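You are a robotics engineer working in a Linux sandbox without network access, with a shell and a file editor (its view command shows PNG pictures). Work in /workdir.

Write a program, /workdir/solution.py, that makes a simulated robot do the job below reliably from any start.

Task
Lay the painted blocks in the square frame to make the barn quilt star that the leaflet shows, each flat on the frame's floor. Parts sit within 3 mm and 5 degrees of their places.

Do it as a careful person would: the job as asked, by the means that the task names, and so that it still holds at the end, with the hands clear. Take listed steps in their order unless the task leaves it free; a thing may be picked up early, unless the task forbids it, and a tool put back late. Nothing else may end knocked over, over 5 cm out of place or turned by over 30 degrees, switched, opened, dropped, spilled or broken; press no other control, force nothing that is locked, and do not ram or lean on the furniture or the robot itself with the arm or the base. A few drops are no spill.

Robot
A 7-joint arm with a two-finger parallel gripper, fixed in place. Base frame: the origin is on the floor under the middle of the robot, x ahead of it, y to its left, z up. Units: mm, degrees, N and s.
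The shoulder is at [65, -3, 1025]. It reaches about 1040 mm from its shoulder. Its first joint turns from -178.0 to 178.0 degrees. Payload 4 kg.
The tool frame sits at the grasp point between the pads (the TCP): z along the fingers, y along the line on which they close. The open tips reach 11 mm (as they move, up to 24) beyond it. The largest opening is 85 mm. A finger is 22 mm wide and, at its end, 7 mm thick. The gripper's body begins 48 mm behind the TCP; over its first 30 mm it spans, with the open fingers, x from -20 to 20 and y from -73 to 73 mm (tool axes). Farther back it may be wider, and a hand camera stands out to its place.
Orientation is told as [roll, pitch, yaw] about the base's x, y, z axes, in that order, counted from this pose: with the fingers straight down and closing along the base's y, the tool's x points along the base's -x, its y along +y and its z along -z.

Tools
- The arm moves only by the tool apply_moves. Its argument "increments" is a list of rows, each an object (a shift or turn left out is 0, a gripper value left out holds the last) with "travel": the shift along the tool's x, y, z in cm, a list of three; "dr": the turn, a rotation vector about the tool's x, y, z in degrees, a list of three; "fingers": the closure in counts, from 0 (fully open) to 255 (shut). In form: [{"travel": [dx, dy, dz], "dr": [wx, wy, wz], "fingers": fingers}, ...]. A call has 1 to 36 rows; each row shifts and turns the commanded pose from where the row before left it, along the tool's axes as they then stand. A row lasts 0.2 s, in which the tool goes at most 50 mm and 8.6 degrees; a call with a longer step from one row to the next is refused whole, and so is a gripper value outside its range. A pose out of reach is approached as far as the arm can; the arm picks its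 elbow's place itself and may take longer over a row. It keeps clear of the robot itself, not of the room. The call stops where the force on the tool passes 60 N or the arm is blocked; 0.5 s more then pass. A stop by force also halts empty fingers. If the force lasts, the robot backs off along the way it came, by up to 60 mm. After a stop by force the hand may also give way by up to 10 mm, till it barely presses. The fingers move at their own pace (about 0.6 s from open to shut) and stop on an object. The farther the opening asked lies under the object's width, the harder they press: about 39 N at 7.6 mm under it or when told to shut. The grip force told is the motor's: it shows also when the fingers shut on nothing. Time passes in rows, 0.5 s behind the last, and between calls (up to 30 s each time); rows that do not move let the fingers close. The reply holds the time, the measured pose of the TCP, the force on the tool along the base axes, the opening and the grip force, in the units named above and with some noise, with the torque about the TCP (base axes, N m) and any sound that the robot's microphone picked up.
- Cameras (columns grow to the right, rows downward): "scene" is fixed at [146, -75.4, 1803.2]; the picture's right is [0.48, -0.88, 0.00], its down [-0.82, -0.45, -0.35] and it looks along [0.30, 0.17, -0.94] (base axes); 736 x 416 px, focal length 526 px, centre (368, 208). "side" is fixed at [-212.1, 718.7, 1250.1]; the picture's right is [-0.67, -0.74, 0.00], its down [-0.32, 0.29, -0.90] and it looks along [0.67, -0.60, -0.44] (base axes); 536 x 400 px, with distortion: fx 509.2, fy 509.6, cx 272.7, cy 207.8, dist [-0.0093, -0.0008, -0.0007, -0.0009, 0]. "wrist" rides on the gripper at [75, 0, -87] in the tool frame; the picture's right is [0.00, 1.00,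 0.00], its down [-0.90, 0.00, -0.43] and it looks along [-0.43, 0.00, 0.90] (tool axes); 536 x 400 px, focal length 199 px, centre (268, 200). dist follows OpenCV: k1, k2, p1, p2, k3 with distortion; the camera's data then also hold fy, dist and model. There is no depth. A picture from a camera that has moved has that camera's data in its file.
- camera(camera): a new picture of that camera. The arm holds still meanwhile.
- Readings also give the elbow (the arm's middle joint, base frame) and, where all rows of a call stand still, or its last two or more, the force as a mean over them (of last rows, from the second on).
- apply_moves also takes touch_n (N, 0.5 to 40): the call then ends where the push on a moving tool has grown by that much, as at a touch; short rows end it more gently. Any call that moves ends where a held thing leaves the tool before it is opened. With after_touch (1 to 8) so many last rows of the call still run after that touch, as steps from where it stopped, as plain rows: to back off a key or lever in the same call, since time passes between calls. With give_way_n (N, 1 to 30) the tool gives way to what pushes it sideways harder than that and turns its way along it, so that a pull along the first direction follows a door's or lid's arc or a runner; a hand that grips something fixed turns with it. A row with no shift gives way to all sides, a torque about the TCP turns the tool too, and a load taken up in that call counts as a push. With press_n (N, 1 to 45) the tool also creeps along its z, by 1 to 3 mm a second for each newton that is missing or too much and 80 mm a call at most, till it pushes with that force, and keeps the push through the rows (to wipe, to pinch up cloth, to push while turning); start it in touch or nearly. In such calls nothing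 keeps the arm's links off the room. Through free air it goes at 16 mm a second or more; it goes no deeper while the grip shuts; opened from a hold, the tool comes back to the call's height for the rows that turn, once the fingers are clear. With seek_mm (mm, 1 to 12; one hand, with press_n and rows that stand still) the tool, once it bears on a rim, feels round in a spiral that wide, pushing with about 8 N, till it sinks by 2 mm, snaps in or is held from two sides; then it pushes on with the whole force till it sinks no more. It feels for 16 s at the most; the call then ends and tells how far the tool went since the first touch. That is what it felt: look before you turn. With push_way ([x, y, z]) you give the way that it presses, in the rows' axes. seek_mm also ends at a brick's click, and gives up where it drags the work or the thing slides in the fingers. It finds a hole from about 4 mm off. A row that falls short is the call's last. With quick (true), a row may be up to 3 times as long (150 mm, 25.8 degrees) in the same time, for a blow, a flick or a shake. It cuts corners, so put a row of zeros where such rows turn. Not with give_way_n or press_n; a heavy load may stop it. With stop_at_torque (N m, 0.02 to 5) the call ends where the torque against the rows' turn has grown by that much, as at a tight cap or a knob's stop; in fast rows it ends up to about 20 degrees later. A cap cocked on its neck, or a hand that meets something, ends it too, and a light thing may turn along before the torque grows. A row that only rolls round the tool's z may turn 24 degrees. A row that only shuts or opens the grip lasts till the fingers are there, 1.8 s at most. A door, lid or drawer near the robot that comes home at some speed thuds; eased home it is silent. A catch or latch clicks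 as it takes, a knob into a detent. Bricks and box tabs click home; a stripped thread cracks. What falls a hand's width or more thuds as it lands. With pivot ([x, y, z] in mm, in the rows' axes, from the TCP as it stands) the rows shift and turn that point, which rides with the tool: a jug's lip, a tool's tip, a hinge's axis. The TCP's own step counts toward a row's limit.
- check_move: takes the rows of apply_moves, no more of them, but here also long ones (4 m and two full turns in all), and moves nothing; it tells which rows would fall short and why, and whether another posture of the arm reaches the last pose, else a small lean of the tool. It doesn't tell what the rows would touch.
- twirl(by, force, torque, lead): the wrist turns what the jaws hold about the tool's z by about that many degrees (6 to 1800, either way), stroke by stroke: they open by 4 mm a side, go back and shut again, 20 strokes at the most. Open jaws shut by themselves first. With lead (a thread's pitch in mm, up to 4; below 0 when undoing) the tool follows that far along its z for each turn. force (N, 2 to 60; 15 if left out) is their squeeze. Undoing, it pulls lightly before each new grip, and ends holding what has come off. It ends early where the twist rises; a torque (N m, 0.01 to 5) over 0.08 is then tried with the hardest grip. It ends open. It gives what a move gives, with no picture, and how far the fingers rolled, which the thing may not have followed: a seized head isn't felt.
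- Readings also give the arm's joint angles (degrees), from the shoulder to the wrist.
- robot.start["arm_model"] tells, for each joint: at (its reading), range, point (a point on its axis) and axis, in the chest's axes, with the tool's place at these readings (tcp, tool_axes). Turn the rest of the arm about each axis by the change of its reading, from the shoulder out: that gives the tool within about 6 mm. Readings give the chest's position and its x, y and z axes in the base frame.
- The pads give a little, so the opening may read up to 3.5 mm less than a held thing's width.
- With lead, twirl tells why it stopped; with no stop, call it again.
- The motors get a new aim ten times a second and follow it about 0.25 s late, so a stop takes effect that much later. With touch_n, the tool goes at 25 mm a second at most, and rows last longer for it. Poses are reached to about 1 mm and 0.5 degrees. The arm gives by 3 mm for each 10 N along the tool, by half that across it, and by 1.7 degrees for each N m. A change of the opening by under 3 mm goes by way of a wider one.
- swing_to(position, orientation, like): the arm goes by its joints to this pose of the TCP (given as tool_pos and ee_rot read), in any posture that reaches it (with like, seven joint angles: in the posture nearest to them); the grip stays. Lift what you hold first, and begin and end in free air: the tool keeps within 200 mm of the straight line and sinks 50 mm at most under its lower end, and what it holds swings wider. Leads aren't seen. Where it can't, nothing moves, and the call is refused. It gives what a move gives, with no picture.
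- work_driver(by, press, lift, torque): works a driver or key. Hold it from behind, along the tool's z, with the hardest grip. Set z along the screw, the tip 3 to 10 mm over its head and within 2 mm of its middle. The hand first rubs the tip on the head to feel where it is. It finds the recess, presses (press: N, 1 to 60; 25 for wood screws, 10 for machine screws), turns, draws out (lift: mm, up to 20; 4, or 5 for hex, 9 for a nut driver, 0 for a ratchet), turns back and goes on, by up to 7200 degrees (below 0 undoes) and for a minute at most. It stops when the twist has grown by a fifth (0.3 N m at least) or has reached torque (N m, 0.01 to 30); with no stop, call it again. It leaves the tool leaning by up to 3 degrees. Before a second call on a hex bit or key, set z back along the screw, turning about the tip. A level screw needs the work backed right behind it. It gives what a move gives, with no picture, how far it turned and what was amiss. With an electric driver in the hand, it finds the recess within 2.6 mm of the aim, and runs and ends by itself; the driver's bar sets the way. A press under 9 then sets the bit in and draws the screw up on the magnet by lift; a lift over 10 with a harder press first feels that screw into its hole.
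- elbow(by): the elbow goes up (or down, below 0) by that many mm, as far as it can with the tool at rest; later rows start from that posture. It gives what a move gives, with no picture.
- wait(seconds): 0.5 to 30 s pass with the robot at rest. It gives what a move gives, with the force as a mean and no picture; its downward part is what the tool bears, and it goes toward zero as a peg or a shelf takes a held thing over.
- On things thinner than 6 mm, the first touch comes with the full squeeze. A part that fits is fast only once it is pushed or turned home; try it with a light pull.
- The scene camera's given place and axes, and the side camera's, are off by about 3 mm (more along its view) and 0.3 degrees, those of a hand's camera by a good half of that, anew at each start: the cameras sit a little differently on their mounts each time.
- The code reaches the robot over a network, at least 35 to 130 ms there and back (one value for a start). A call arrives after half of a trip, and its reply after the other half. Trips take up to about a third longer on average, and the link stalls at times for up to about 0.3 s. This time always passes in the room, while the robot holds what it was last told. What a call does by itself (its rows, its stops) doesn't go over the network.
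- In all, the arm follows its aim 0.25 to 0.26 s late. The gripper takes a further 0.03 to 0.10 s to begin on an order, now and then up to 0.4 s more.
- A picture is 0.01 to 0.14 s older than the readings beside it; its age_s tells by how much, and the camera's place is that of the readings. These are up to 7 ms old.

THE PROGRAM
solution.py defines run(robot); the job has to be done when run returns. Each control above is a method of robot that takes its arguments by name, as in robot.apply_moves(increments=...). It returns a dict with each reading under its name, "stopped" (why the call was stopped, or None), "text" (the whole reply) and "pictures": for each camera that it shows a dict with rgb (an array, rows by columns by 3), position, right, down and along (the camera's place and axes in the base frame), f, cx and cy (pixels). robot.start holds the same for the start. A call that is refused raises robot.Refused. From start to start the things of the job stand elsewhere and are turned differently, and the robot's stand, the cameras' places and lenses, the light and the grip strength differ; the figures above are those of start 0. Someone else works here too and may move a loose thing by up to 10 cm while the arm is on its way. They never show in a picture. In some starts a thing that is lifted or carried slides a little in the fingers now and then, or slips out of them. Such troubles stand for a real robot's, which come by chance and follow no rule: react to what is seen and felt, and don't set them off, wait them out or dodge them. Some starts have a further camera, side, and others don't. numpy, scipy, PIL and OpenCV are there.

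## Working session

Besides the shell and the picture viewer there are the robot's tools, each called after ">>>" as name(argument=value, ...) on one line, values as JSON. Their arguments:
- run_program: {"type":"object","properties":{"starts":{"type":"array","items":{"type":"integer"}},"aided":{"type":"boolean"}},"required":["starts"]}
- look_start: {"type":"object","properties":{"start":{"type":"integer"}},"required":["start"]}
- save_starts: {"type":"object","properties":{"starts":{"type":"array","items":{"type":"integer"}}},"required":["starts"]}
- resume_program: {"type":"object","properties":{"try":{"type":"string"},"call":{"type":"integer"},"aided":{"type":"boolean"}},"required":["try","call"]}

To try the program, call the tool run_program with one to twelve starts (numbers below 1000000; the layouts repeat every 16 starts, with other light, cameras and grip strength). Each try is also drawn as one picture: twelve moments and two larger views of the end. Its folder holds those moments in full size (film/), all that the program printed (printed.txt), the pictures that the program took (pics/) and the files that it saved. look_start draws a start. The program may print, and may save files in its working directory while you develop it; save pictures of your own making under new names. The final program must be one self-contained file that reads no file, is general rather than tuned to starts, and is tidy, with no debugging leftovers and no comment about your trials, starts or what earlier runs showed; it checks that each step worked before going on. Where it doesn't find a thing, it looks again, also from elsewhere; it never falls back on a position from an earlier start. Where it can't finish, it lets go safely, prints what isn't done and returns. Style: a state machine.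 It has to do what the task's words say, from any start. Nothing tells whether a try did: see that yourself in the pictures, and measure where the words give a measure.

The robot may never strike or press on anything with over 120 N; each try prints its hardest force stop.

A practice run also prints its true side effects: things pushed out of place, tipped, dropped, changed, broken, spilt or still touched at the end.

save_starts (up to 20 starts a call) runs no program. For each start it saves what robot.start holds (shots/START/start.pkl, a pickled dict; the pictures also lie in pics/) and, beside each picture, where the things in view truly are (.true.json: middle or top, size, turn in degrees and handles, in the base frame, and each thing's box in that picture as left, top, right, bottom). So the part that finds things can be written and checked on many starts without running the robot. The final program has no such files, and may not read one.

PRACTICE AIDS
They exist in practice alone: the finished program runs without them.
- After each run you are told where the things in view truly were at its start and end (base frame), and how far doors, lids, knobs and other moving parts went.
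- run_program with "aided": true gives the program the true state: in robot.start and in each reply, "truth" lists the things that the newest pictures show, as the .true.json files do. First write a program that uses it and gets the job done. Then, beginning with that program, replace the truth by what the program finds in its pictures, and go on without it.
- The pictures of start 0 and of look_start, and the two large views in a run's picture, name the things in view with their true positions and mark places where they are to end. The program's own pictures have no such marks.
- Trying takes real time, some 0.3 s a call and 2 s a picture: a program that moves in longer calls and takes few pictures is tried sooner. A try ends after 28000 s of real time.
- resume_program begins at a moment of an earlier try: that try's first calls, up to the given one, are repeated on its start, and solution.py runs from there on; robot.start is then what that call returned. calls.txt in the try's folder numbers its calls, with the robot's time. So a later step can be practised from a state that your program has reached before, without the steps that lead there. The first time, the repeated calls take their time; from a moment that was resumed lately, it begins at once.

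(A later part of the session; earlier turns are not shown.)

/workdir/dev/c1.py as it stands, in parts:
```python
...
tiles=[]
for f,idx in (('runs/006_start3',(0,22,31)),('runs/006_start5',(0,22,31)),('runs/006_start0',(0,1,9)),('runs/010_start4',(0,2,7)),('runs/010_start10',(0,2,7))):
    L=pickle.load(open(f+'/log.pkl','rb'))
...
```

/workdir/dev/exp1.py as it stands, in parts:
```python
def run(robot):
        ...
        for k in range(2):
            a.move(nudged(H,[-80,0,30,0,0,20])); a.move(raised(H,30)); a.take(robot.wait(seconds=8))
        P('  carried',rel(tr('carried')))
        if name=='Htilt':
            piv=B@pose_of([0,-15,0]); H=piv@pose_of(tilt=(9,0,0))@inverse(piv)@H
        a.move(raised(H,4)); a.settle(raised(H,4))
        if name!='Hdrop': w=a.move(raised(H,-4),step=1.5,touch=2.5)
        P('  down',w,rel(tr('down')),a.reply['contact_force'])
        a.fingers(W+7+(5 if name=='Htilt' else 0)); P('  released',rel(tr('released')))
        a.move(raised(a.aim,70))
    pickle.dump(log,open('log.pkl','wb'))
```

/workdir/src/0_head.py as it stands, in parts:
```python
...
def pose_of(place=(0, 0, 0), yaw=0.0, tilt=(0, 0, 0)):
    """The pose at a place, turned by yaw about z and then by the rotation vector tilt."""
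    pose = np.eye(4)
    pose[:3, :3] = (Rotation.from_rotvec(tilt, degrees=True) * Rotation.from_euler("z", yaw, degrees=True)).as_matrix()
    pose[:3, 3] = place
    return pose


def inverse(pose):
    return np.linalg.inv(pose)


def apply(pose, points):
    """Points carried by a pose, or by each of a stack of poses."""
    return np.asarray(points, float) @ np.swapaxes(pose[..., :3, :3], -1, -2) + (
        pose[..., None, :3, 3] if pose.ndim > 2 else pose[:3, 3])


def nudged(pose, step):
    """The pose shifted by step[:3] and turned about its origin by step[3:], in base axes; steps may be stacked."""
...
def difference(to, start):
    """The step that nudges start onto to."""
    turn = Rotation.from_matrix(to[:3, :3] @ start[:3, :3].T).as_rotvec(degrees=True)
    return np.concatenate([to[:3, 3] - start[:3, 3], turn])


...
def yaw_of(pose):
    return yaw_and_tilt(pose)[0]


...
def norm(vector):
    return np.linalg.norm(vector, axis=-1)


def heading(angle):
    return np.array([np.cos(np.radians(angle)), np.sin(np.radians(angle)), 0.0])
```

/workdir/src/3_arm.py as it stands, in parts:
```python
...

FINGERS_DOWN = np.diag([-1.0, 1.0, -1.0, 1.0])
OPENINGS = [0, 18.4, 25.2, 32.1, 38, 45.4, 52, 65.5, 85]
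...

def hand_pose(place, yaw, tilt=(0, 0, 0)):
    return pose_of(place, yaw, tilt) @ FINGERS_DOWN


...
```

View /workdir/v/b.png

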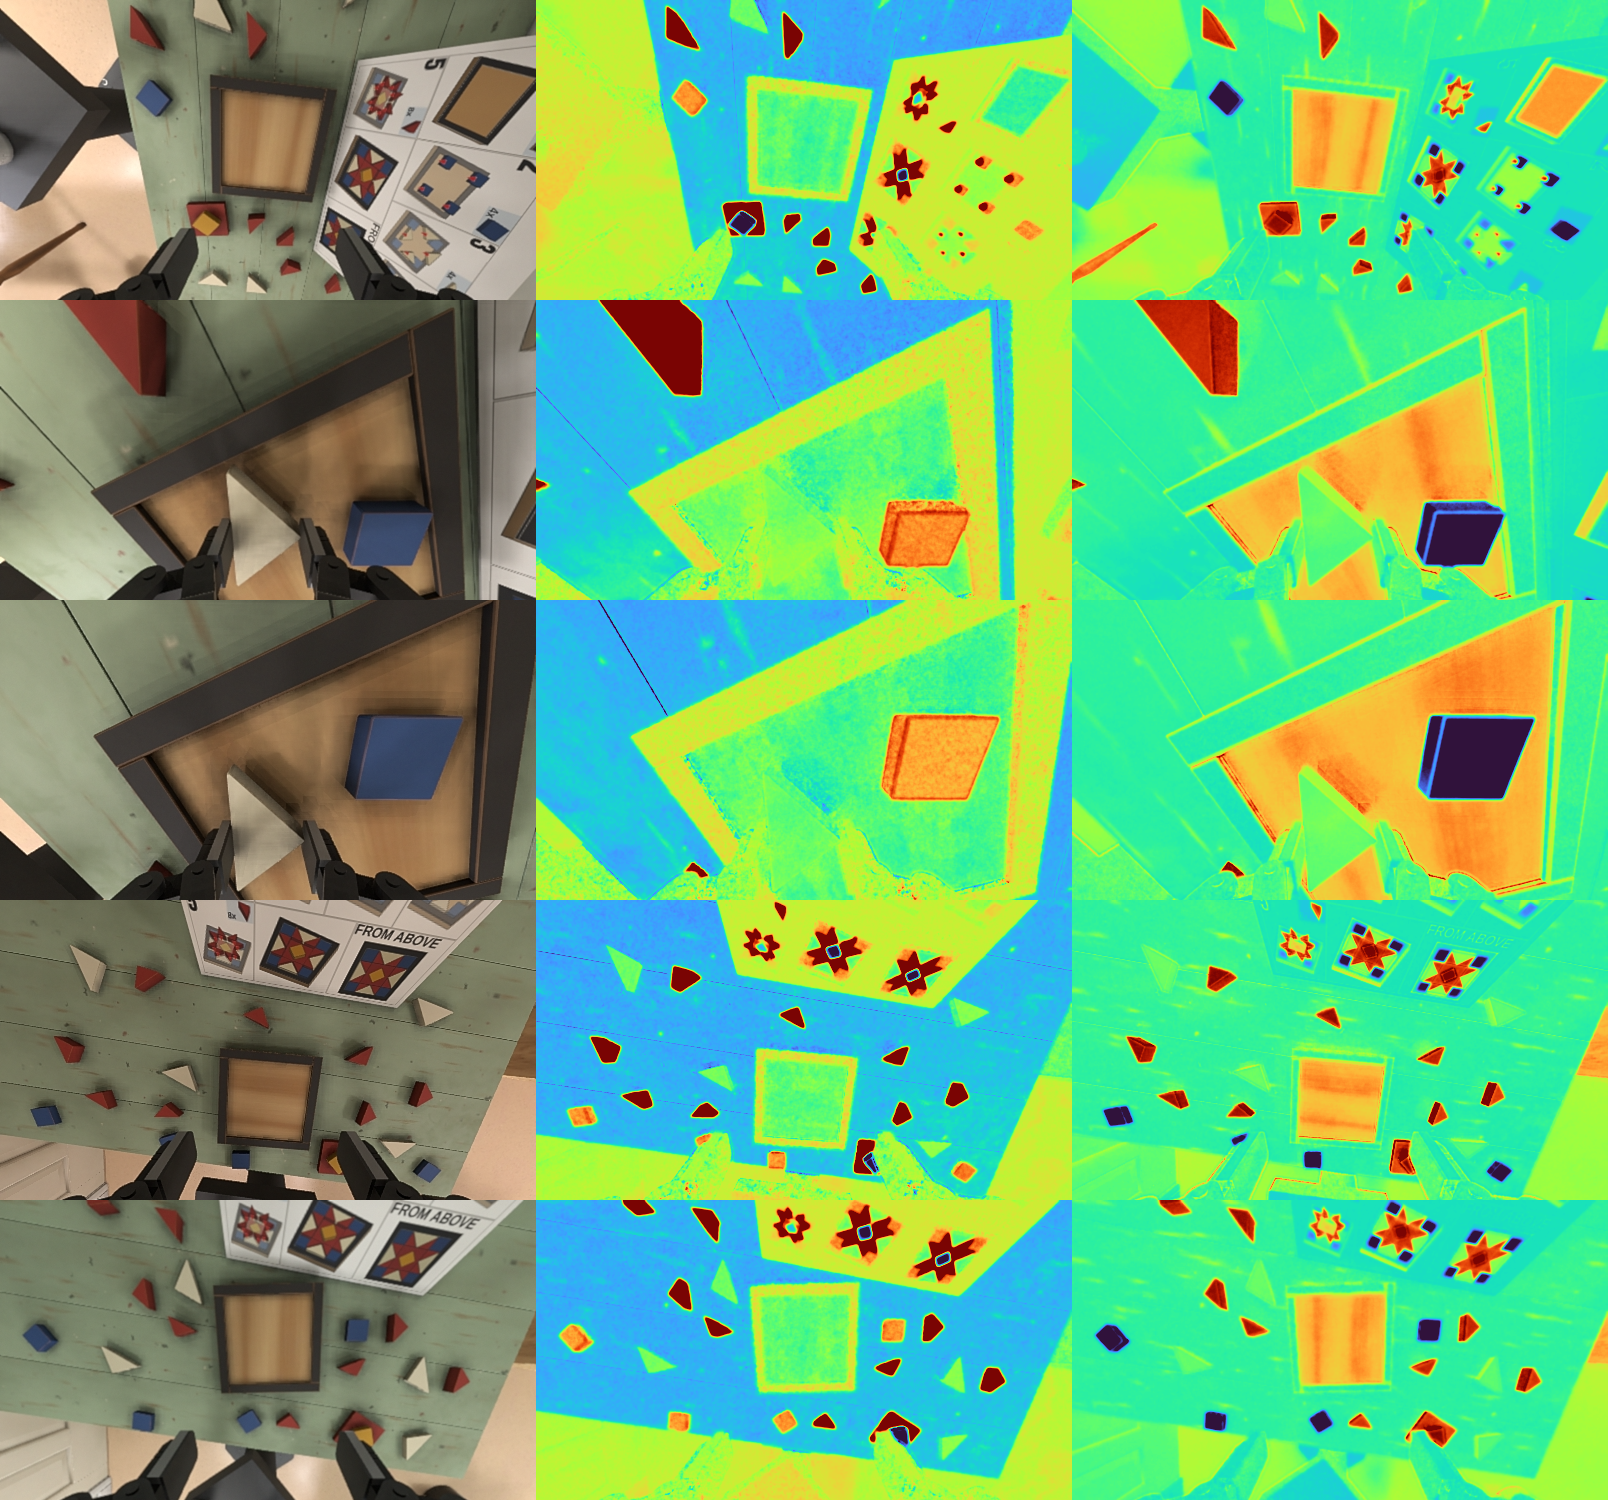

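```bash
cd /workdir; cat > src/1_shapes.py <<'E'

# ---------------------------------------------------------------- shapes

HIDDEN, TABLE, RED, BLUE, YELLOW, WOOD, DARK, PALE = range(8)


def square(side, yaw=0.0):
    return np.array([heading(yaw + 45 + 90 * k)[:2] for k in range(4)]) * side / np.sqrt(2)


def triangle(height):
    """A right-angled triangle: its long side runs along x, its apex points to +y."""
    return np.array([[height, -height / 2], [0, height / 2], [-height, -height / 2]])


def along_outline(outline, spacing):
    """Points spread along a closed polygon."""
    return np.vstack([np.linspace(a, b, int(np.ceil(norm(b - a) / spacing)), endpoint=False)
                      for a, b in zip(outline, np.roll(outline, -1, axis=0))])


def at_height(points, z):
    return np.column_stack([points, np.full(len(points), float(z))])


class Solid:
    """A convex body made of rings of corners, listed counterclockwise and from the bottom up."""

    def __init__(self, rings, colour=DARK, spacing=2.5):
        self.colour = colour
        self.corners = np.vstack(rings)
        self.middle = self.corners.mean(axis=0)
        size, last = len(rings[0]), len(self.corners) - len(rings[0])
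        faces = [list(range(size))[::-1], list(range(last, last + size))]
        faces += [[r + k, r + (k + 1) % size, r + size + (k + 1) % size, r + size + k]
                  for r in range(0, last, size) for k in range(size)]
        a, b, c = (self.corners[[face[k] for face in faces]] for k in range(3))
        self.normals = np.cross(b - a, c - b)
        self.normals /= norm(self.normals)[:, None]
        self.offsets = (self.normals * a).sum(axis=1)
        meeting = {}
        for number, face in enumerate(faces):
            for ends in zip(face, face[1:] + face[:1]):
                meeting.setdefault(tuple(sorted(ends)), []).append(number)
        self.edges = np.array(list(meeting))
        marks = []
        for (i, j), sides in meeting.items():
            run = self.corners[j] - self.corners[i]
            count = max(1, int(norm(run) / spacing))
            marks += [(self.corners[i] + run * (k + 0.5) / count, run / norm(run), sides) for k in range(count)]
        self.marks, self.mark_runs, self.mark_faces = map(np.array, zip(*marks))

    def distance(self, points):
        """How far points lie outside the farthest face; below 0 is inside."""
        return (points @ self.normals.T - self.offsets).max(axis=-1)

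    def hides(self, eye, points):
        """Whether the body stands between the eye and each point."""
        room = self.offsets + 0.3 - self.normals @ eye
        rate = (points - eye) @ self.normals.T
        crossing = room / np.where(abs(rate) < 1e-9, 1e-9, rate)
        enters = np.where(rate < -1e-9, crossing, 0).max(axis=1)
        leaves = np.where(rate < -1e-9, 1, crossing).min(axis=1)
        return enters < np.minimum(leaves, 1 - 1.5 / norm(points - eye))


def prism(outline, bottom, top, colour=DARK, spacing=2.5):
    return Solid([at_height(outline, bottom), at_height(outline, top)], colour, spacing)


class Kind:
    """A sort of thing. Its origin is in its underside; turns lists the rotations that leave it as it was."""

    def __init__(self, name, solids, count=1, yaws=(0,), two_sided=False):
        self.name, self.solids, self.count = name, solids, count
        self.corners = np.vstack([solid.corners for solid in solids])
        self.points = np.vstack([solid.marks for solid in solids] + [self.corners])
        self.height = self.corners[:, 2].max()
        self.radius = norm(self.corners[:, :2]).max()
        self.turns = [pose_of(yaw=yaw) for yaw in yaws]
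        if two_sided:
            self.turns += [pose_of((0, 0, self.height), tilt=(0, 180, 0)) @ turn for turn in self.turns]


FRAME_SIDE, FRAME_OPENING, FLOOR_HEIGHT, RIM_HEIGHT, RIM_BEVEL = 221.0, 181.0, 27.0, 34.0, 1.5
SHEET_WIDTH, SHEET_LENGTH, SHEET_LEAN = 420.0, 297.0, 30.0
QUARTERS = (0, 90, 180, 270)

FRAME = Kind("frame", [Solid([at_height(square(FRAME_SIDE), 0), at_height(square(FRAME_SIDE), RIM_HEIGHT - RIM_BEVEL),
                              at_height(square(FRAME_SIDE - 2 * RIM_BEVEL), RIM_HEIGHT)], DARK, 5)], yaws=QUARTERS)
CORNER = Kind("blue square", [prism(square(44), 0, 18, BLUE)], 4, QUARTERS, two_sided=True)
SIDE = Kind("cream triangle", [prism(triangle(43), 0, 18, PALE)], 4, two_sided=True)
CENTRE = Kind("centre block", [prism(square(88), 0, 18, RED), prism(square(44, 45), 18, 36, YELLOW)], 1, QUARTERS)
POINT = Kind("red triangle", [prism(triangle(30), 0, 30, RED)], 8, two_sided=True)
BLOCKS = (CORNER, SIDE, CENTRE, POINT)


def on_sheet(across, up):
    """A point of the leaflet, whose foot runs along y and which leans back toward +x."""
    return [up * np.sin(np.radians(SHEET_LEAN)), across, up * np.cos(np.radians(SHEET_LEAN))]


def leaflet_ring(up, depth):
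    x, _, z = on_sheet(0, up)
    return np.array([[x + dx, side * SHEET_WIDTH / 2, z] for dx, side in ((0, -1), (depth, -1), (depth, 1), (0, 1))])


LEAFLET = Kind("leaflet", [Solid([leaflet_ring(0, 150), leaflet_ring(SHEET_LENGTH, 5)], PALE, 20)])


class Thing:
    def __init__(self, kind, pose, seen_from=np.inf):
        self.kind, self.pose, self.seen_from = kind, pose, seen_from

    @property
    def place(self):
        return self.pose[:3, 3]

    @property
    def middle(self):
        return apply(self.pose, [0, 0, self.kind.height / 2])

    def distance(self, points):
        local = apply(inverse(self.pose), points)
        return np.min([solid.distance(local) for solid in self.kind.solids], axis=0)


FINGERS_DOWN = np.diag([-1.0, 1.0, -1.0, 1.0])
OPENINGS = [0, 18.4, 25.2, 32.1, 38, 45.4, 52, 65.5, 85]
COUNTS = [255, 200, 180, 160, 140, 120, 100, 60, 0]
TIP_REACH = [23.8, 24.4, 23.9, 23.3, 22.7, 21.7, 20.7, 17.2, 10.7]


def tip_reach(opening):
    """How far the fingertips stand beyond the TCP."""
    return float(np.interp(opening, OPENINGS, TIP_REACH))


def slab(half_width, near, far, z):
    """A rectangle across the tool's z."""
    return np.array([[x, y, z] for x, y in ((-half_width, near), (half_width, near), (half_width, far), (-half_width, far))])


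def gripper_parts(opening):
    """The gripper in the tool frame, as pairs of rectangles that span convex parts."""
    pad, tip = opening / 2, tip_reach(opening)
    finger = [(slab(11, pad, pad + 7.5, tip), slab(11, pad, pad + 7.5, tip - 38)),
              (slab(8, pad + 5, pad + 12, tip - 13), slab(12, pad + 5, pad + 19, tip - 40)),
              (slab(19, pad, pad + 22, tip - 39), slab(20, 8, 30, -70)),
              (slab(14, pad + 10, pad + 26, tip - 39), slab(16, 45, 55 + pad / 2.2, -62))]
    return finger + [tuple(ring * [1, -1, 1] for ring in part) for part in finger] + [
        (slab(22, -40, 40, -48), slab(40, -45, 45, -80))]

E
cat > src/2_vision.py <<'E'

# ---------------------------------------------------------------- pictures

RANDOM = np.random.default_rng(0)
ON_A_LEVEL = np.array([1.0, 1, 0, 0, 0, 1])


def colour_labels(rgb, table_tint):
    """Sorts the pixels by their colour against that of the table. Also returns the table's tint in this picture."""
    light = np.log(cv2.GaussianBlur(rgb, (0, 0), 0.6) + 4)
    tint = light[..., ::2] - light[..., 1:2]
    sample, brightness = tint[:240:3, ::3].reshape(-1, 2), light[:240:3, ::3, 1].ravel()
    for radius in (0.12, 0.09, 0.06, 0.05, 0.05):
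        table = norm(sample - table_tint) < radius
        if table.mean() > 0.03:
            table_tint = sample[table].mean(axis=0)
    tint -= table_tint
    purple, warm = tint[..., 0] + tint[..., 1], tint[..., 0] - tint[..., 1]
    dim = light[..., 1] < np.median(brightness[table] if table.mean() > 0.03 else brightness) - 0.5
    labels = np.select([(purple > 0.55) & (warm > 0.4), warm < -0.38, (purple < -0.15) & (warm > 0.7), warm > 0.3,
                        purple < 0.095, dim], [RED, BLUE, YELLOW, WOOD, TABLE, DARK], PALE)
    return labels.astype(np.uint8), table_tint


class View:
    """A picture of the hand camera, with its pixels sorted by colour and the gripper masked."""

    def __init__(self, picture, hand, opening, mount, table_tint):
        self.rgb = picture["rgb"].astype(np.float32)
        self.focal, self.centre = picture["f"], np.array([picture["cx"], picture["cy"]]) - 0.5
        self.hand = hand
        self.aim(mount)
        self.labels, self.table_tint = colour_labels(self.rgb, table_tint)
        for part in gripper_parts(opening):
            self.labels[self.outline(apply(hand, np.vstack(part)), 2.5)] = HIDDEN

    def aim(self, mount):
        self.pose = self.hand @ mount
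        self.eye = self.pose[:3, 3]

    def project(self, points):
        local = (points - self.eye) @ self.pose[:3, :3]
        return local[..., :2] / np.maximum(local[..., 2:], 1.0) * self.focal + self.centre

    def on_level(self, pixels, z):
        """Where the pixels' rays meet the height z."""
        flat = (np.asarray(pixels, float) - self.centre) / self.focal
        rays = flat @ self.pose[:3, :2].T + self.pose[:3, 2]
        return self.eye + rays * (z - self.eye[2]) / np.minimum(rays[..., 2:], -1e-3)

    def label_at(self, pixels):
        column, row = np.moveaxis(np.rint(np.clip(pixels, -9, 9999)).astype(int), -1, 0)
        rows, columns = self.labels.shape
        inside = (column >= 0) & (column < columns) & (row >= 0) & (row < rows)
        return np.where(inside, self.labels[row % rows, column % columns], HIDDEN)

    def outline(self, points, margin=0.0):
        """The mask of the points' convex hull, grown by a margin in pixels."""
        mask = np.zeros(self.labels.shape, np.uint8)
        points = points[(points - self.eye) @ self.pose[:3, 2] > 8]
        if len(points) > 2:
            hull = cv2.convexHull(np.rint(self.project(points) * 8).astype(np.int32))
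            cv2.fillConvexPoly(mask, hull, 1, shift=3)
            if margin:
                cv2.polylines(mask, [hull], True, 1, int(round(2 * margin)), shift=3)
        return mask > 0

    def covered_by(self, things, margin=0.0):
        mask = np.zeros(self.labels.shape, bool)
        for thing in things:
            mask |= self.outline(apply(thing.pose, thing.kind.points), margin)
        return mask

    def sees(self, points, things):
        """Whether each point lies in the picture, clear of the gripper and of the things."""
        seen = self.label_at(self.project(points)) != HIDDEN
        for thing in things:
            back = inverse(thing.pose)
            for solid in thing.kind.solids:
                if seen.any():
                    seen[seen] = ~solid.hides(apply(back, self.eye), apply(back, points[seen]))
        return seen

    def enclosed(self, sums, solid, poses):
        """The sum of pixel weights within the solid's outline at each pose; sums are running sums along the rows."""
        pixels = self.project(apply(poses, solid.corners)).astype(np.float32)
        top, bottom = max(0, int(pixels[..., 1].min())), min(len(sums), int(pixels[..., 1].max()) + 2)
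        stride = max(1, int(np.ptp(pixels[0, :, 1])) // 24)
        rows = np.arange(top, bottom, stride)
        start, run = pixels[:, solid.edges[:, 0], :, None], np.diff(pixels[:, solid.edges], axis=2)[:, :, 0, :, None]
        share = (rows.astype(np.float32) - start[:, :, 1]) / (run[:, :, 1] + 1e-4)
        column = np.where((share >= 0) & (share <= 1), start[:, :, 0] + share * run[:, :, 0] + 0.5, np.nan)
        total = 0.0
        for sign, end in ((-1, np.fmin.reduce(column, axis=1)), (1, np.fmax.reduce(column, axis=1))):
            end = np.clip(np.nan_to_num(end), 0, sums.shape[1] - 1.01)
            whole = end.astype(int)
            total = total + sign * (sums[rows, whole] + (end - whole) * (sums[rows, whole + 1] - sums[rows, whole]))
        return total.sum(axis=1) * stride

    def edges(self, thing, others, reach):
        """Looks for the thing's edges up to reach pixels from where they should be.

        Returns points on the thing (its own frame), the edges' normals, the pixels found and their weights."""
        found = []
        for solid in thing.kind.solids:
            facing = (solid.normals @ apply(inverse(thing.pose), self.eye) > solid.offsets)[solid.mark_faces].sum(axis=1)
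            chosen = np.flatnonzero(facing == 1 if thing.kind is FRAME else facing > 0)
            points = apply(thing.pose, solid.marks[chosen])
            seen = self.sees(points, others + [thing] * (len(thing.kind.solids) > 1))
            chosen, points = chosen[seen], points[seen]
            if not len(chosen):
                continue
            pixels = self.project(points)
            run = self.project(points + 0.1 * solid.mark_runs[chosen] @ thing.pose[:3, :3].T) - pixels
            run /= norm(run)[:, None] + 1e-12
            normal = run[:, ::-1] * [1, -1]
            normal *= np.sign((normal * (pixels - self.project(apply(thing.pose, solid.middle)))).sum(axis=1))[:, None]
            offset, weight, clear = self.steps(pixels, normal, run, reach, solid.colour, facing[chosen] == 2)
            found.append([part[clear] for part in (solid.marks[chosen], normal, pixels + offset[:, None] * normal, weight)])
        return [np.concatenate(parts) for parts in zip(*found)] or [np.zeros((0, 3)), *np.zeros((2, 0, 2)), np.zeros(0)]

    def steps(self, pixels, normal, run, reach, colour, crease):
        """Along each normal, the step in colour where a body of the given colour most likely ends."""
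        offsets = np.arange(-reach - 2.5, reach + 2.6, 0.5)
        line = pixels[:, None] + offsets[:, None] * normal[:, None]
        profile = np.mean([cv2.remap(self.rgb, (line + side * run[:, None]).astype(np.float32), None, cv2.INTER_LINEAR)
                           for side in (-1, 0, 1)], axis=0)
        labels = self.label_at(line)
        inside, outside = labels[:, 1:-9], labels[:, 9:-1]
        change = profile[:, 2:] - profile[:, :-2]
        if colour == DARK:
            slope = np.maximum(3 * change @ [-0.5, 1, -0.5], 0)
            trust = ((inside == DARK) | (inside == WOOD)) & (outside == TABLE)
        else:
            slope = norm(change)
            trust = (inside == colour) * np.where((outside == colour) | crease[:, None], 0.3, 1.0)
        middle = slope[:, 4:-4]
        peak = (middle >= slope[:, 3:-5]) & (middle >= slope[:, 5:-3]) & (middle > 3)
        trust = trust * peak * np.minimum(middle / 12, 1)
        best = np.argmax(trust * np.sqrt(middle) * np.exp(-(offsets[5:-5] / reach) ** 2), axis=1)
        rows, window = np.arange(len(best)), best[:, None] + np.arange(1, 8)
        mass = np.maximum(slope[rows[:, None], window] - 0.4 * middle[rows, best, None], 0) + 1e-9
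        offset = (mass * offsets[1:-1][window]).sum(axis=1) / mass.sum(axis=1)
        return offset, trust[rows, best], (labels[:, 2:-2] != HIDDEN).all(axis=1) & ~(crease & (trust[rows, best] == 0))


def search(score, pose, spread, first=600, rounds=6):
    """The best pose within a spread of this one: random tries, then ever finer tries around the best of them."""
    spread = np.asarray(spread, float)
    steps = np.vstack([np.zeros(6), RANDOM.uniform(-1, 1, (first, 6)) * spread])
    poses = nudged(pose, steps)
    for size in 0.2 * 0.6 ** np.arange(rounds):
        best = poses[np.argsort(-score(poses))[:12]]
        poses = np.concatenate([best, nudged(np.repeat(best, 15, axis=0), RANDOM.normal(size=(180, 6)) * spread * size)])
    scores = score(poses)
    return poses[scores.argmax()], scores.max()


def solve(misses, weights, slack):
    """The step that makes the misses (pixels) small, robustly, while it stays within about slack of zero."""
    free = np.flatnonzero(slack)
    scaled = np.zeros(len(free))
    basis = np.diag(np.asarray(slack, float))[free]
    start = misses(scaled @ basis)
    slopes = np.column_stack([(misses(0.01 * row) - start) / 0.01 for row in basis])
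    for width in (2.0, 1.0, 0.7, 0.5, 0.5):
        weighted = slopes.T * 2 * weights / (1 + ((start + slopes @ scaled) / width) ** 2)
        information = weighted @ slopes + np.eye(len(free))
        scaled = -np.linalg.solve(information, weighted @ start)
    return scaled @ basis, np.sqrt(np.diag(np.linalg.inv(information))) @ basis


def edge_misses(views, edges, pose):
    return np.concatenate([((view.project(apply(pose, points)) - pixels) * normals).sum(axis=1)
                           for view, (points, normals, pixels, _) in zip(views, edges)])


class Fit:
    """A thing's pose fitted to its edges in some views.

    support is the share of the edges in sight that were found in place, doubt the standard error of the pose."""

    def __init__(self, thing, views, others, slack, reaches=(3.0, 2.0, 1.5)):
        self.pose, self.support, self.doubt = thing.pose, 0.0, np.asarray(slack, float)
        for reach in reaches:
            edges = [view.edges(Thing(thing.kind, self.pose), others, reach) for view in views]
            weights = np.concatenate([part[3] for part in edges])
            self.marks = len(weights)
            if (weights > 0).sum() < 6:
                self.support = 0.0
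                return
            step, self.doubt = solve(lambda step: edge_misses(views, edges, nudged(thing.pose, step)), weights, slack)
            self.pose = nudged(thing.pose, step)
            self.support = np.mean((abs(edge_misses(views, edges, self.pose)) < 0.9) & (weights > 0))


def fit_mount(frame, views, others, mount):
    """The hand camera's mount and the frame's pose that make views from several sides agree."""
    def remounted(step):
        for view in views:
            view.aim(nudged(mount, step[6:]))
        return nudged(frame.pose, step[:6])

    step = np.zeros(12)
    for reach in (5.0, 3.0, 2.0, 1.5):
        edges = [view.edges(Thing(FRAME, remounted(step)), others, reach) for view in views]
        weights = np.concatenate([part[3] for part in edges])
        step, _ = solve(lambda step: edge_misses(views, edges, remounted(step)), weights,
                        [20, 20, 0.2, 0, 0, 5, 2, 2, 2, 0.3, 0.3, 0.3])
    pose = remounted(step)
    support = min(np.mean((abs(edge_misses([view], [part], pose)) < 0.9) & (part[3] > 0)) if len(part[3]) else 0
                  for view, part in zip(views, edges))
    return nudged(mount, step[6:]), pose, support

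E
python - <<'E'
import re
s=open('/workdir/src/3_arm.py').read()
a=s.index('FINGERS_DOWN ='); b=s.index('def hand_pose')
open('/workdir/src/3_arm.py','w').write(s[:a].rstrip()+'\n\n'+s[b:])
E
cat > dev/core.py <<'E'
import glob,pickle,sys,time,json
exec(''.join(open(f).read() for f in sorted(glob.glob('/workdir/src/[0-9]*.py'))))
np.set_printoptions(precision=2,suppress=True,linewidth=170)
NOM=np.eye(4); NOM[:3,:3]=np.array([[0,1,0],[-0.9028,0,-0.43],[-0.43,0,0.9028]]).T; NOM[:3,3]=[75,0,-87.5]
def hand_of(o):
    p=np.eye(4); p[:3,:3]=Rotation.from_euler('xyz',o['ee_rot'],degrees=True).as_matrix(); p[:3,3]=o['tool_pos']; return p@FINGERS_DOWN
def load(run,mount=NOM):
    L=pickle.load(open(f'/workdir/runs/{run}/log.pkl','rb')); out=[]
    for t,o in L:
        if o.get('pictures') and 'wrist' in o['pictures']:
            v=View(o['pictures']['wrist'],hand_of(o),o['opening'],mount,np.array([-0.05,-0.22])); v.tag=t; v.o=o; out.append(v)
    return out
KIND={'square quilt frame':FRAME,'blue square block':CORNER,'large cream triangle':SIDE,'small red triangle':POINT}
def truth(v):
    return [Thing(KIND[t['name']],pose_of(np.array(t['centre'])-[0,0,KIND[t['name']].height/2],t['yaw'])) for t in v.o['truth'] if t['name'] in KIND]
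PAL=np.array([[0,0,0],[0,160,0],[255,0,0],[0,0,255],[255,255,0],[200,130,60],[80,80,80],[240,240,240]],np.uint8)
def draw(v,things,s=1,im=None):
    im=cv2.resize(v.rgb.astype(np.uint8) if im is None else im,None,fx=s,fy=s,interpolation=cv2.INTER_CUBIC)
    for t in things:
        for so in t.kind.solids:
            P=apply(t.pose,so.corners); uv=(v.project(P)+.5)*s-.5; ok=(P-v.eye)@v.pose[:3,2]>5
            fac=(so.normals@apply(inverse(t.pose),v.eye)>so.offsets)
            for i,j in so.edges:
                onf=(abs(so.normals@so.corners[i]-so.offsets)<1e-3)&(abs(so.normals@so.corners[j]-so.offsets)<1e-3)
                if ok[i] and ok[j] and (fac&onf).any(): cv2.line(im,tuple(np.rint(uv[i]*8).astype(int).tolist()),tuple(np.rint(uv[j]*8).astype(int).tolist()),(0,255,255),1,cv2.LINE_AA,3)
    return im
def sheet(ims,n=3,name='b'):
    ims=list(ims)
    while len(ims)%n: ims.append(ims[0]*0)
    cv2.imwrite(f'/workdir/v/{name}.png',np.vstack([np.hstack(ims[i:i+n]) for i in range(0,len(ims),n)])[...,::-1])
E
cat > dev/u1.py <<'E'
from core import *
V=load('006_start3'); ims=[]
for i in (0,22,31):
    v=V[i]; im=v.rgb.astype(np.uint8).copy(); im[v.labels==HIDDEN]+=np.array([60,0,0],np.uint8); ims+=[im,PAL[v.labels]]
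V=load('010_start10')
for i in (0,7,8):
    v=V[i]; im=v.rgb.astype(np.uint8).copy(); im[v.labels==HIDDEN]+=np.array([60,0,0],np.uint8); ims+=[im,PAL[v.labels]]
sheet(ims[0::2][:3]+ims[1::2][:3]+ims[0::2][3:]+ims[1::2][3:])
E
cd dev; python u1.py
```

```text
(no output)
```

View /workdir/v/b.png

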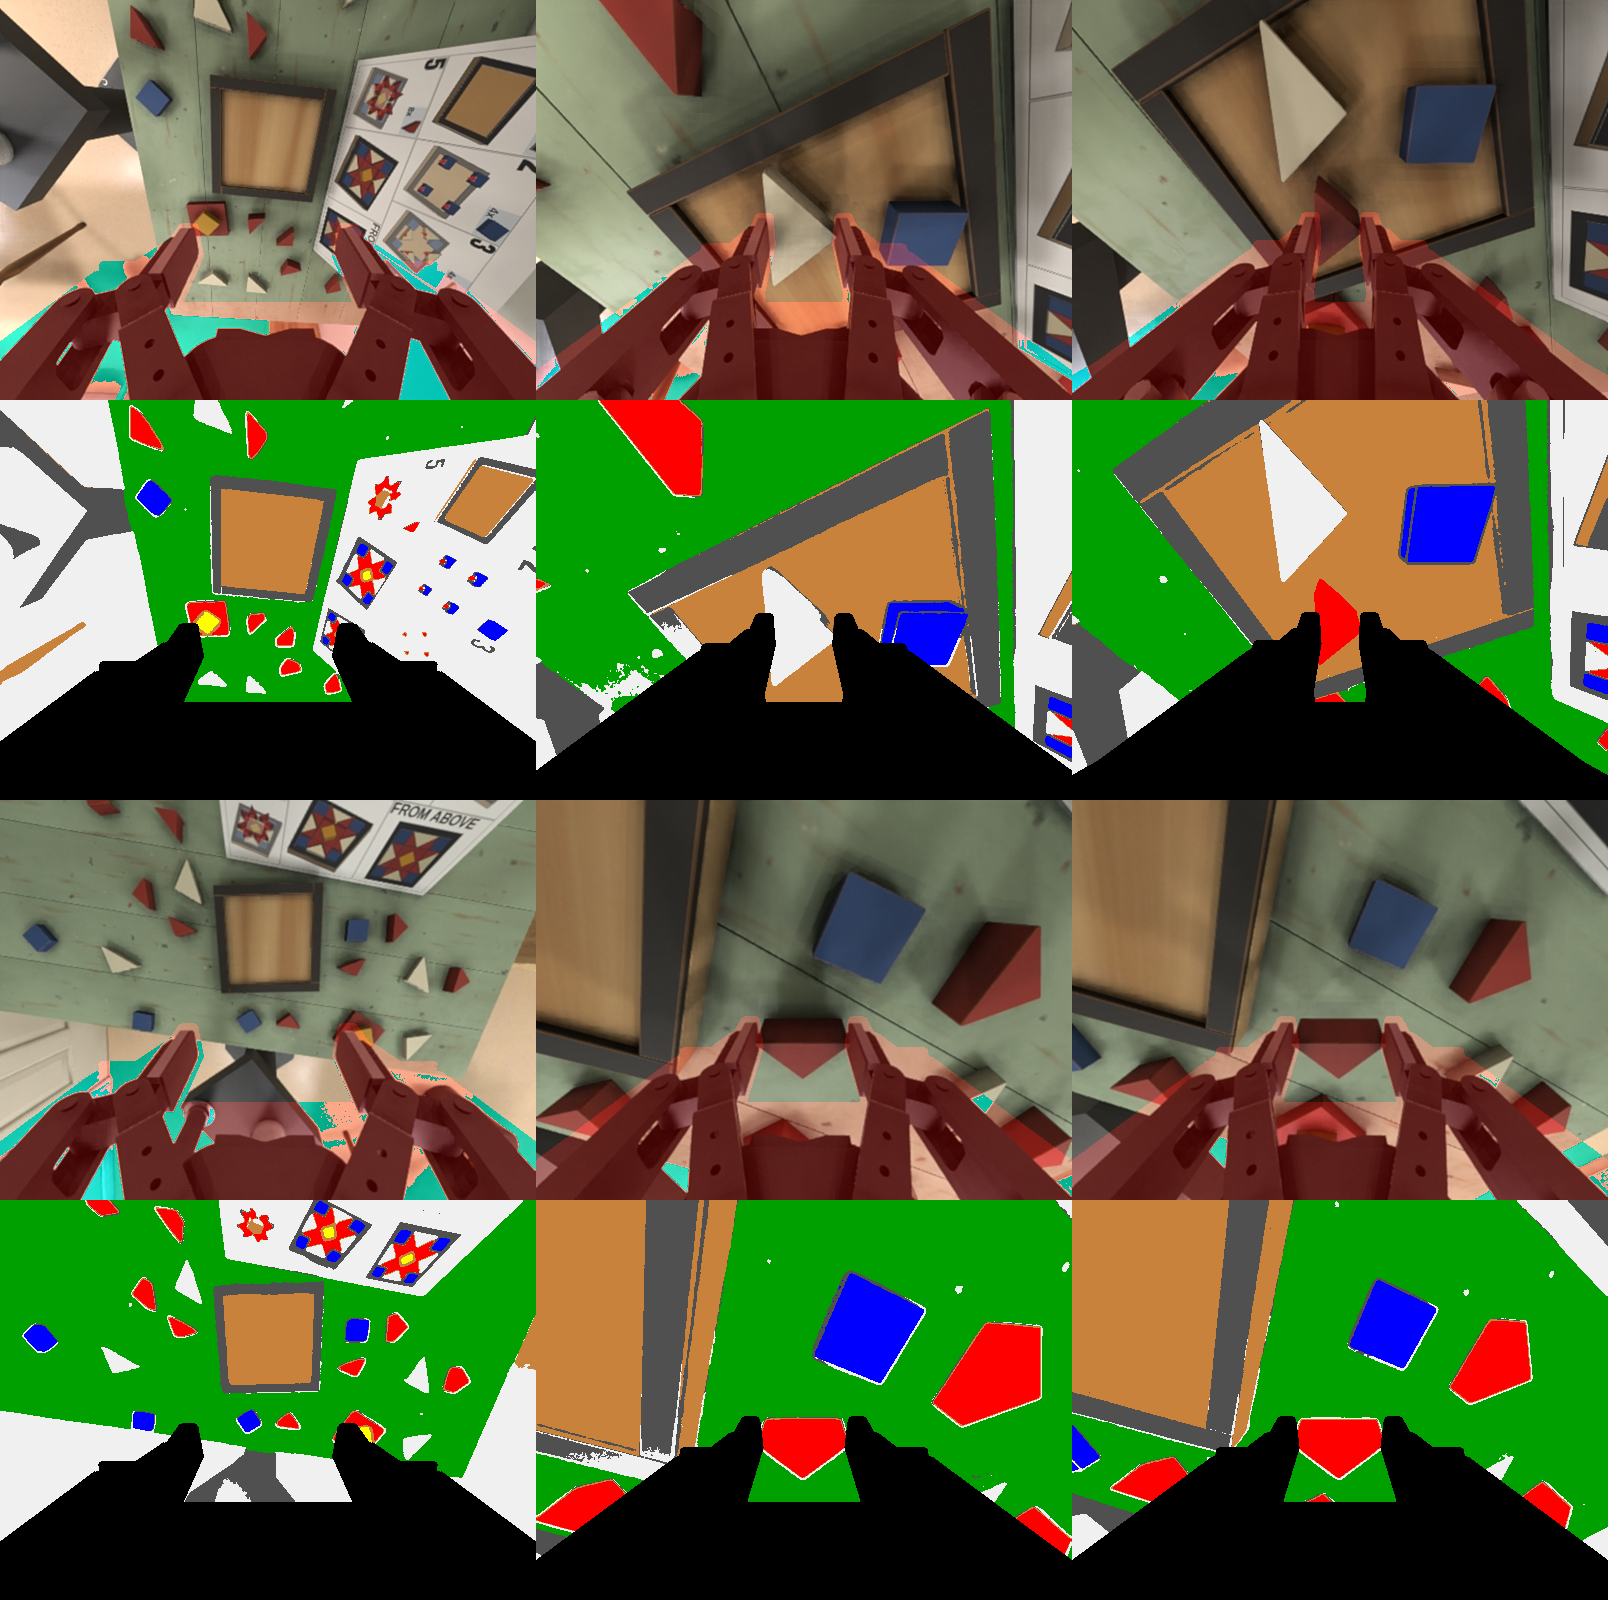

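```bash
cd /workdir; python - <<'E'
s=open('src/2_vision.py').read()
s=s.replace("purple < 0.095, dim]","purple + 0.4 * np.maximum(warm, -0.1) < 0.115, dim]")
s=s.replace("trust = ((inside == DARK) | (inside == WOOD)) & (outside == TABLE)","trust = (inside >= WOOD) & (outside == TABLE)")
open('src/2_vision.py','w').write(s)
s=open('src/1_shapes.py').read()
s=s.replace("(slab(14, pad + 10, pad + 26, tip - 39), slab(16, 45, 55 + pad / 2.2, -62))","(slab(14, pad + 10, pad + 20, tip - 44), slab(16, 45, 55 + pad / 2.2, -62))")
s=s.replace("(slab(19, pad, pad + 22, tip - 39), slab(20, 8, 30, -70))","(slab(19, pad, pad + 20, tip - 42), slab(20, 8, 30, -70))")
s=s.replace("slab(22, -40, 40, -48), slab(40, -45, 45, -80)","slab(20, -40, 40, -54), slab(38, -45, 45, -80)")
open('src/1_shapes.py','w').write(s)
E
cat > dev/u2.py <<'E'
from core import *
import core
def mk(side,bev,h=34): 
    FRAME.solids=[Solid([at_height(square(side), 0), at_height(square(side), h - bev), at_height(square(side - 2 * bev), h)], DARK, 5)]
for run in ('006_start0','006_start3','006_start5'):
    V=[v for v in load(run) if v.tag in('cal',)]
    T=truth(V[0]); fr=T[0]
    print(run,fr.place,yaw_of(fr.pose))
    for side,bev in ((220,1.5),(221,1.5),(222,1.5),(221,0.8),(221,2.2)):
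        mk(side,bev); t=time.time()
        m,p,sup=fit_mount(fr,V,T[1:],NOM)
        E=[v.edges(Thing(FRAME,p),T[1:],1.5) for v in V]; r=edge_misses(V,E,p); w=np.concatenate([e[3] for e in E])>0
        print(side,bev,'mount',difference(m,NOM),'frame',difference(p,fr.pose),'sup %.2f'%sup,'rms %.3f'%np.sqrt(np.mean(np.minimum(r[w]**2,1))),'mean %.2f'%r[w].mean(),w.sum(),'t %.2f'%(time.time()-t))
E
cd dev; python u2.py
```

```text
006_start0 [528. 100. 740.] -89.99999999999999
220 1.5 mount [ 0.92  0.95 -0.51 -0.05 -0.3  -0.02] frame [ 0.01 -0.11  0.1   0.    0.   -0.02] sup 0.81 rms 0.339 mean -0.02 875 t 0.14
221 1.5 mount [ 1.23  0.95 -1.33 -0.05 -0.29  0.02] frame [-0.03 -0.07  0.03  0.    0.   -0.05] sup 0.88 rms 0.339 mean -0.02 891 t 0.13
222 1.5 mount [ 1.55  0.85 -2.02 -0.07 -0.29  0.03] frame [-0.06 -0.07 -0.12  0.    0.   -0.07] sup 0.90 rms 0.334 mean 0.00 891 t 0.13
221 0.8 mount [ 1.2   0.92 -1.79 -0.05 -0.29  0.04] frame [-0.08 -0.06 -0.18  0.    0.   -0.08] sup 0.90 rms 0.336 mean -0.00 890 t 0.15
221 2.2 mount [ 1.24  0.95 -0.74 -0.05 -0.29 -0.02] frame [ 0.02 -0.11  0.13  0.    0.   -0.02] sup 0.80 rms 0.344 mean -0.02 888 t 0.13
006_start3 [441. 443. 740.] 134.0
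220 1.5 mount [-0.32  0.67  0.32  0.04 -0.23 -0.08] frame [-0.35  0.6   0.2   0.    0.   -0.27] sup 0.84 rms 0.261 mean -0.03 848 t 0.15
221 1.5 mount [-0.01  0.68 -0.32  0.04 -0.22 -0.07] frame [-0.37  0.58 -0.02  0.    0.   -0.28] sup 0.82 rms 0.253 mean -0.02 861 t 0.17
222 1.5 mount [ 0.3   0.67 -0.96  0.04 -0.22 -0.07] frame [-0.38  0.56 -0.24  0.    0.   -0.29] sup 0.81 rms 0.250 mean 0.00 862 t 0.15
221 0.8 mount [-0.06  0.67 -0.69  0.04 -0.21 -0.05] frame [-0.38  0.56 -0.33  0.    0.   -0.3 ] sup 0.82 rms 0.253 mean 0.00 862 t 0.15
221 2.2 mount [ 0.04  0.7   0.03  0.04 -0.23 -0.09] frame [-0.36  0.6   0.29  0.    0.   -0.26] sup 0.82 rms 0.260 mean -0.04 864 t 0.16
006_start5 [546.  90. 740.] -88.0
220 1.5 mount [-1.75 -0.56  4.56  0.01 -0.02 -0.06] frame [ 0.15 -0.34  0.52  0.    0.    0.19] sup 0.92 rms 0.283 mean 0.05 867 t 0.12
221 1.5 mount [-1.41 -0.68  3.87 -0.02 -0.02 -0.06] frame [ 0.13 -0.35  0.34  0.    0.    0.18] sup 0.93 rms 0.265 mean 0.03 880 t 0.13
222 1.5 mount [-1.07 -0.73  3.22 -0.03 -0.03 -0.05] frame [ 0.11 -0.35  0.13  0.    0.    0.17] sup 0.93 rms 0.258 mean 0.03 880 t 0.16
221 0.8 mount [-1.45 -0.74  3.48 -0.03 -0.02 -0.05] frame [ 0.09 -0.35  0.03  0.    0.    0.16] sup 0.93 rms 0.253 mean 0.04 879 t 0.12
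221 2.2 mount [-1.37 -0.6   4.32  0.   -0.03 -0.07] frame [ 0.17 -0.35  0.59  0.    0.    0.21] sup 0.93 rms 0.290 mean 0.04 878 t 0.12
```

```bash
cd /workdir; sed -i 's/= 221.0, 181.0, 27.0, 34.0, 1.5/= 221.3, 181.3, 27.0, 34.0, 1.2/' src/1_shapes.py; sed -i 's/\[20, 20, 0.2, 0, 0, 5, 2, 2, 2, 0.3, 0.3, 0.3\]/[20, 20, 0.2, 0, 0, 5, 2, 2, 3, 0.4, 0.4, 0.4]/' src/2_vision.py
cat > dev/u3.py <<'E'
from core import *
from collections import defaultdict
acc=defaultdict(list)
for run in ('006_start3','006_start5'):
    A=load(run); V=[v for v in A if v.tag=='cal']; T=truth(V[0]); fr=T[0]
    m,p,sup=fit_mount(fr,V,T[1:],NOM)
    for v in A:
        v.aim(m); T=truth(v); line=''
        if not T: continue
        for t in T:
            if t.kind is FRAME:
                if v.tag in('over','low','released','after'):
                    f=Fit(t,[v],[o for o in T if o is not t],[2,2,0,0,0,1]); line+=' FR %s %.2f|'%(difference(f.pose,p)[[0,1,5]],f.support)
                continue
            d=norm(t.place-v.eye)
            if d>230: continue
            f=Fit(t,[v],[o for o in T if o is not t],[2,2,.5,0,0,3])
            if f.marks<40: continue
            if norm(t.place[:2]-v.hand[:2,3])<20: line+=' %s %s sup %.2f n%d dbt %s'%(t.kind.name[:4],np.r_[f.pose[:3,3],yaw_of(f.pose)],f.support,f.marks,f.doubt[[0,1,5]])
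            e=v.edges(Thing(t.kind,f.pose),[o for o in T if o is not t],1.5); r=-edge_misses([v],[e],f.pose)*d/199
            z=e[0][:,2]; typ=np.where(z<.01,'bot',np.where(z>t.kind.height-.01,'top','vert'))
            for ty,rr,w in zip(typ,r,e[3]):
                if w>0: acc[t.kind.name,ty,'sil' if w>.35 else 'weak'].append(rr)
        if line and run[-1]=='5': print(v.tag,line)
for k in sorted(acc): print(k,len(acc[k]),'%.2f %.2f'%(np.median(acc[k]),np.std(acc[k])))
E
cd dev; python u3.py
```

```text
hover  blue [382.69 274.32 739.22 -93.18] sup 0.94 n99 dbt [0.14 0.2  0.47]
near  blue [383.12 274.21 738.8  -93.45] sup 0.96 n98 dbt [0.09 0.17 0.31]
at  blue [383.32 274.5  739.   -93.43] sup 0.94 n97 dbt [0.08 0.16 0.28]
held  blue [383.95 274.12 738.81 -94.22] sup 0.97 n67 dbt [0.16 0.18 0.41]
lifted  blue [383.29 276.4  809.48 -94.24] sup 0.91 n67 dbt [0.16 0.17 0.42]
over  FR [ 0.04  0.26 -0.  ] 0.92| blue [ 587.76  128.26  806.02 -110.09] sup 0.82 n67 dbt [0.17 0.19 0.47]
low  FR [-0.14  0.01  0.07] 0.91| blue [ 587.35  127.28  772.91 -109.5 ] sup 0.84 n50 dbt [0.22 0.27 0.65]
released  FR [ 0.03 -0.02  0.07] 0.94| blue [ 586.29  128.37  766.13 -109.63] sup 0.92 n50 dbt [0.17 0.26 0.37]
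after  FR [0.21 0.13 0.07] 0.97| blue [ 586.43  129.01  766.46 -109.39] sup 0.83 n77 dbt [0.15 0.26 0.49]
hover  crea [ 368.33  143.6   740.23 -175.52] sup 0.82 n120 dbt [0.25 0.11 0.26]
near  crea [ 368.39  143.32  740.23 -175.46] sup 0.77 n120 dbt [0.24 0.08 0.18]
at  crea [ 368.    143.65  739.95 -175.32] sup 0.67 n119 dbt [0.29 0.07 0.17]
held  crea [ 367.9   144.24  740.18 -175.64] sup 0.63 n87 dbt [0.32 0.09 0.19]
lifted  crea [ 367.46  141.31  808.18 -176.26] sup 0.86 n87 dbt [0.22 0.1  0.19]
over  FR [0.29 0.32 0.05] 0.97| crea [ 505.66  110.08  807.62 -110.06] sup 0.91 n86 dbt [0.11 0.22 0.18]
low  FR [0.39 0.08 0.13] 0.93| crea [ 503.9   108.89  773.21 -109.7 ] sup 0.66 n86 dbt [0.15 0.28 0.18]
released  FR [0.36 0.24 0.18] 0.94| crea [ 505.18  110.6   767.36 -109.59] sup 0.93 n70 dbt [0.15 0.28 0.16]
after  FR [0.48 0.15 0.08] 0.95| crea [ 505.13  110.16  767.12 -109.52] sup 0.90 n91 dbt [0.18 0.3  0.23]
hover  red  [ 379.58   55.75  740.05 -122.47] sup 0.86 n95 dbt [0.15 0.23 0.4 ]
near  red  [ 379.52   55.62  740.08 -122.56] sup 0.86 n95 dbt [0.15 0.23 0.3 ]
at  red  [ 379.46   55.84  740.1  -122.45] sup 0.81 n95 dbt [0.14 0.22 0.27]
held  red  [ 379.43   55.83  739.96 -122.36] sup 0.74 n58 dbt [0.17 0.29 0.44]
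lifted  red  [ 379.67   56.65  790.93 -122.61] sup 0.79 n58 dbt [0.16 0.28 0.42]
over  FR [0.21 0.3  0.01] 0.88| red  [ 549.46   52.4   792.06 -109.9 ] sup 0.85 n59 dbt [0.14 0.26 0.38]
low  FR [0.12 0.28 0.05] 0.86| red  [ 548.81   52.84  773.71 -110.2 ] sup 0.86 n59 dbt [0.15 0.27 0.42]
released  FR [0.27 0.28 0.1 ] 0.85| red  [ 558.05   49.74  766.98 -107.39] sup 0.89 n55 dbt [0.16 0.36 0.29]
after  FR [-0.09 -0.09  0.04] 0.99| red  [ 558.05   49.96  766.96 -107.5 ] sup 0.91 n75 dbt [0.13 0.28 0.33]
('blue square', np.str_('bot'), 'sil') 275 -0.19 0.18
('blue square', np.str_('top'), 'sil') 1438 -0.19 0.25
('blue square', np.str_('top'), 'weak') 690 -0.09 0.40
('blue square', np.str_('vert'), 'sil') 255 -0.16 0.33
('blue square', np.str_('vert'), 'weak') 30 0.42 0.65
('cream triangle', np.str_('bot'), 'sil') 193 0.09 0.16
('cream triangle', np.str_('top'), 'sil') 1201 0.06 0.14
('cream triangle', np.str_('top'), 'weak') 748 0.20 0.36
('cream triangle', np.str_('vert'), 'sil') 141 -0.21 0.64
('cream triangle', np.str_('vert'), 'weak') 12 0.11 0.73
('red triangle', np.str_('bot'), 'sil') 602 -0.01 0.34
('red triangle', np.str_('top'), 'sil') 849 0.00 0.20
('red triangle', np.str_('top'), 'weak') 634 0.06 0.45
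('red triangle', np.str_('vert'), 'sil') 436 -0.06 0.32
('red triangle', np.str_('vert'), 'weak') 33 -0.35 0.53
```

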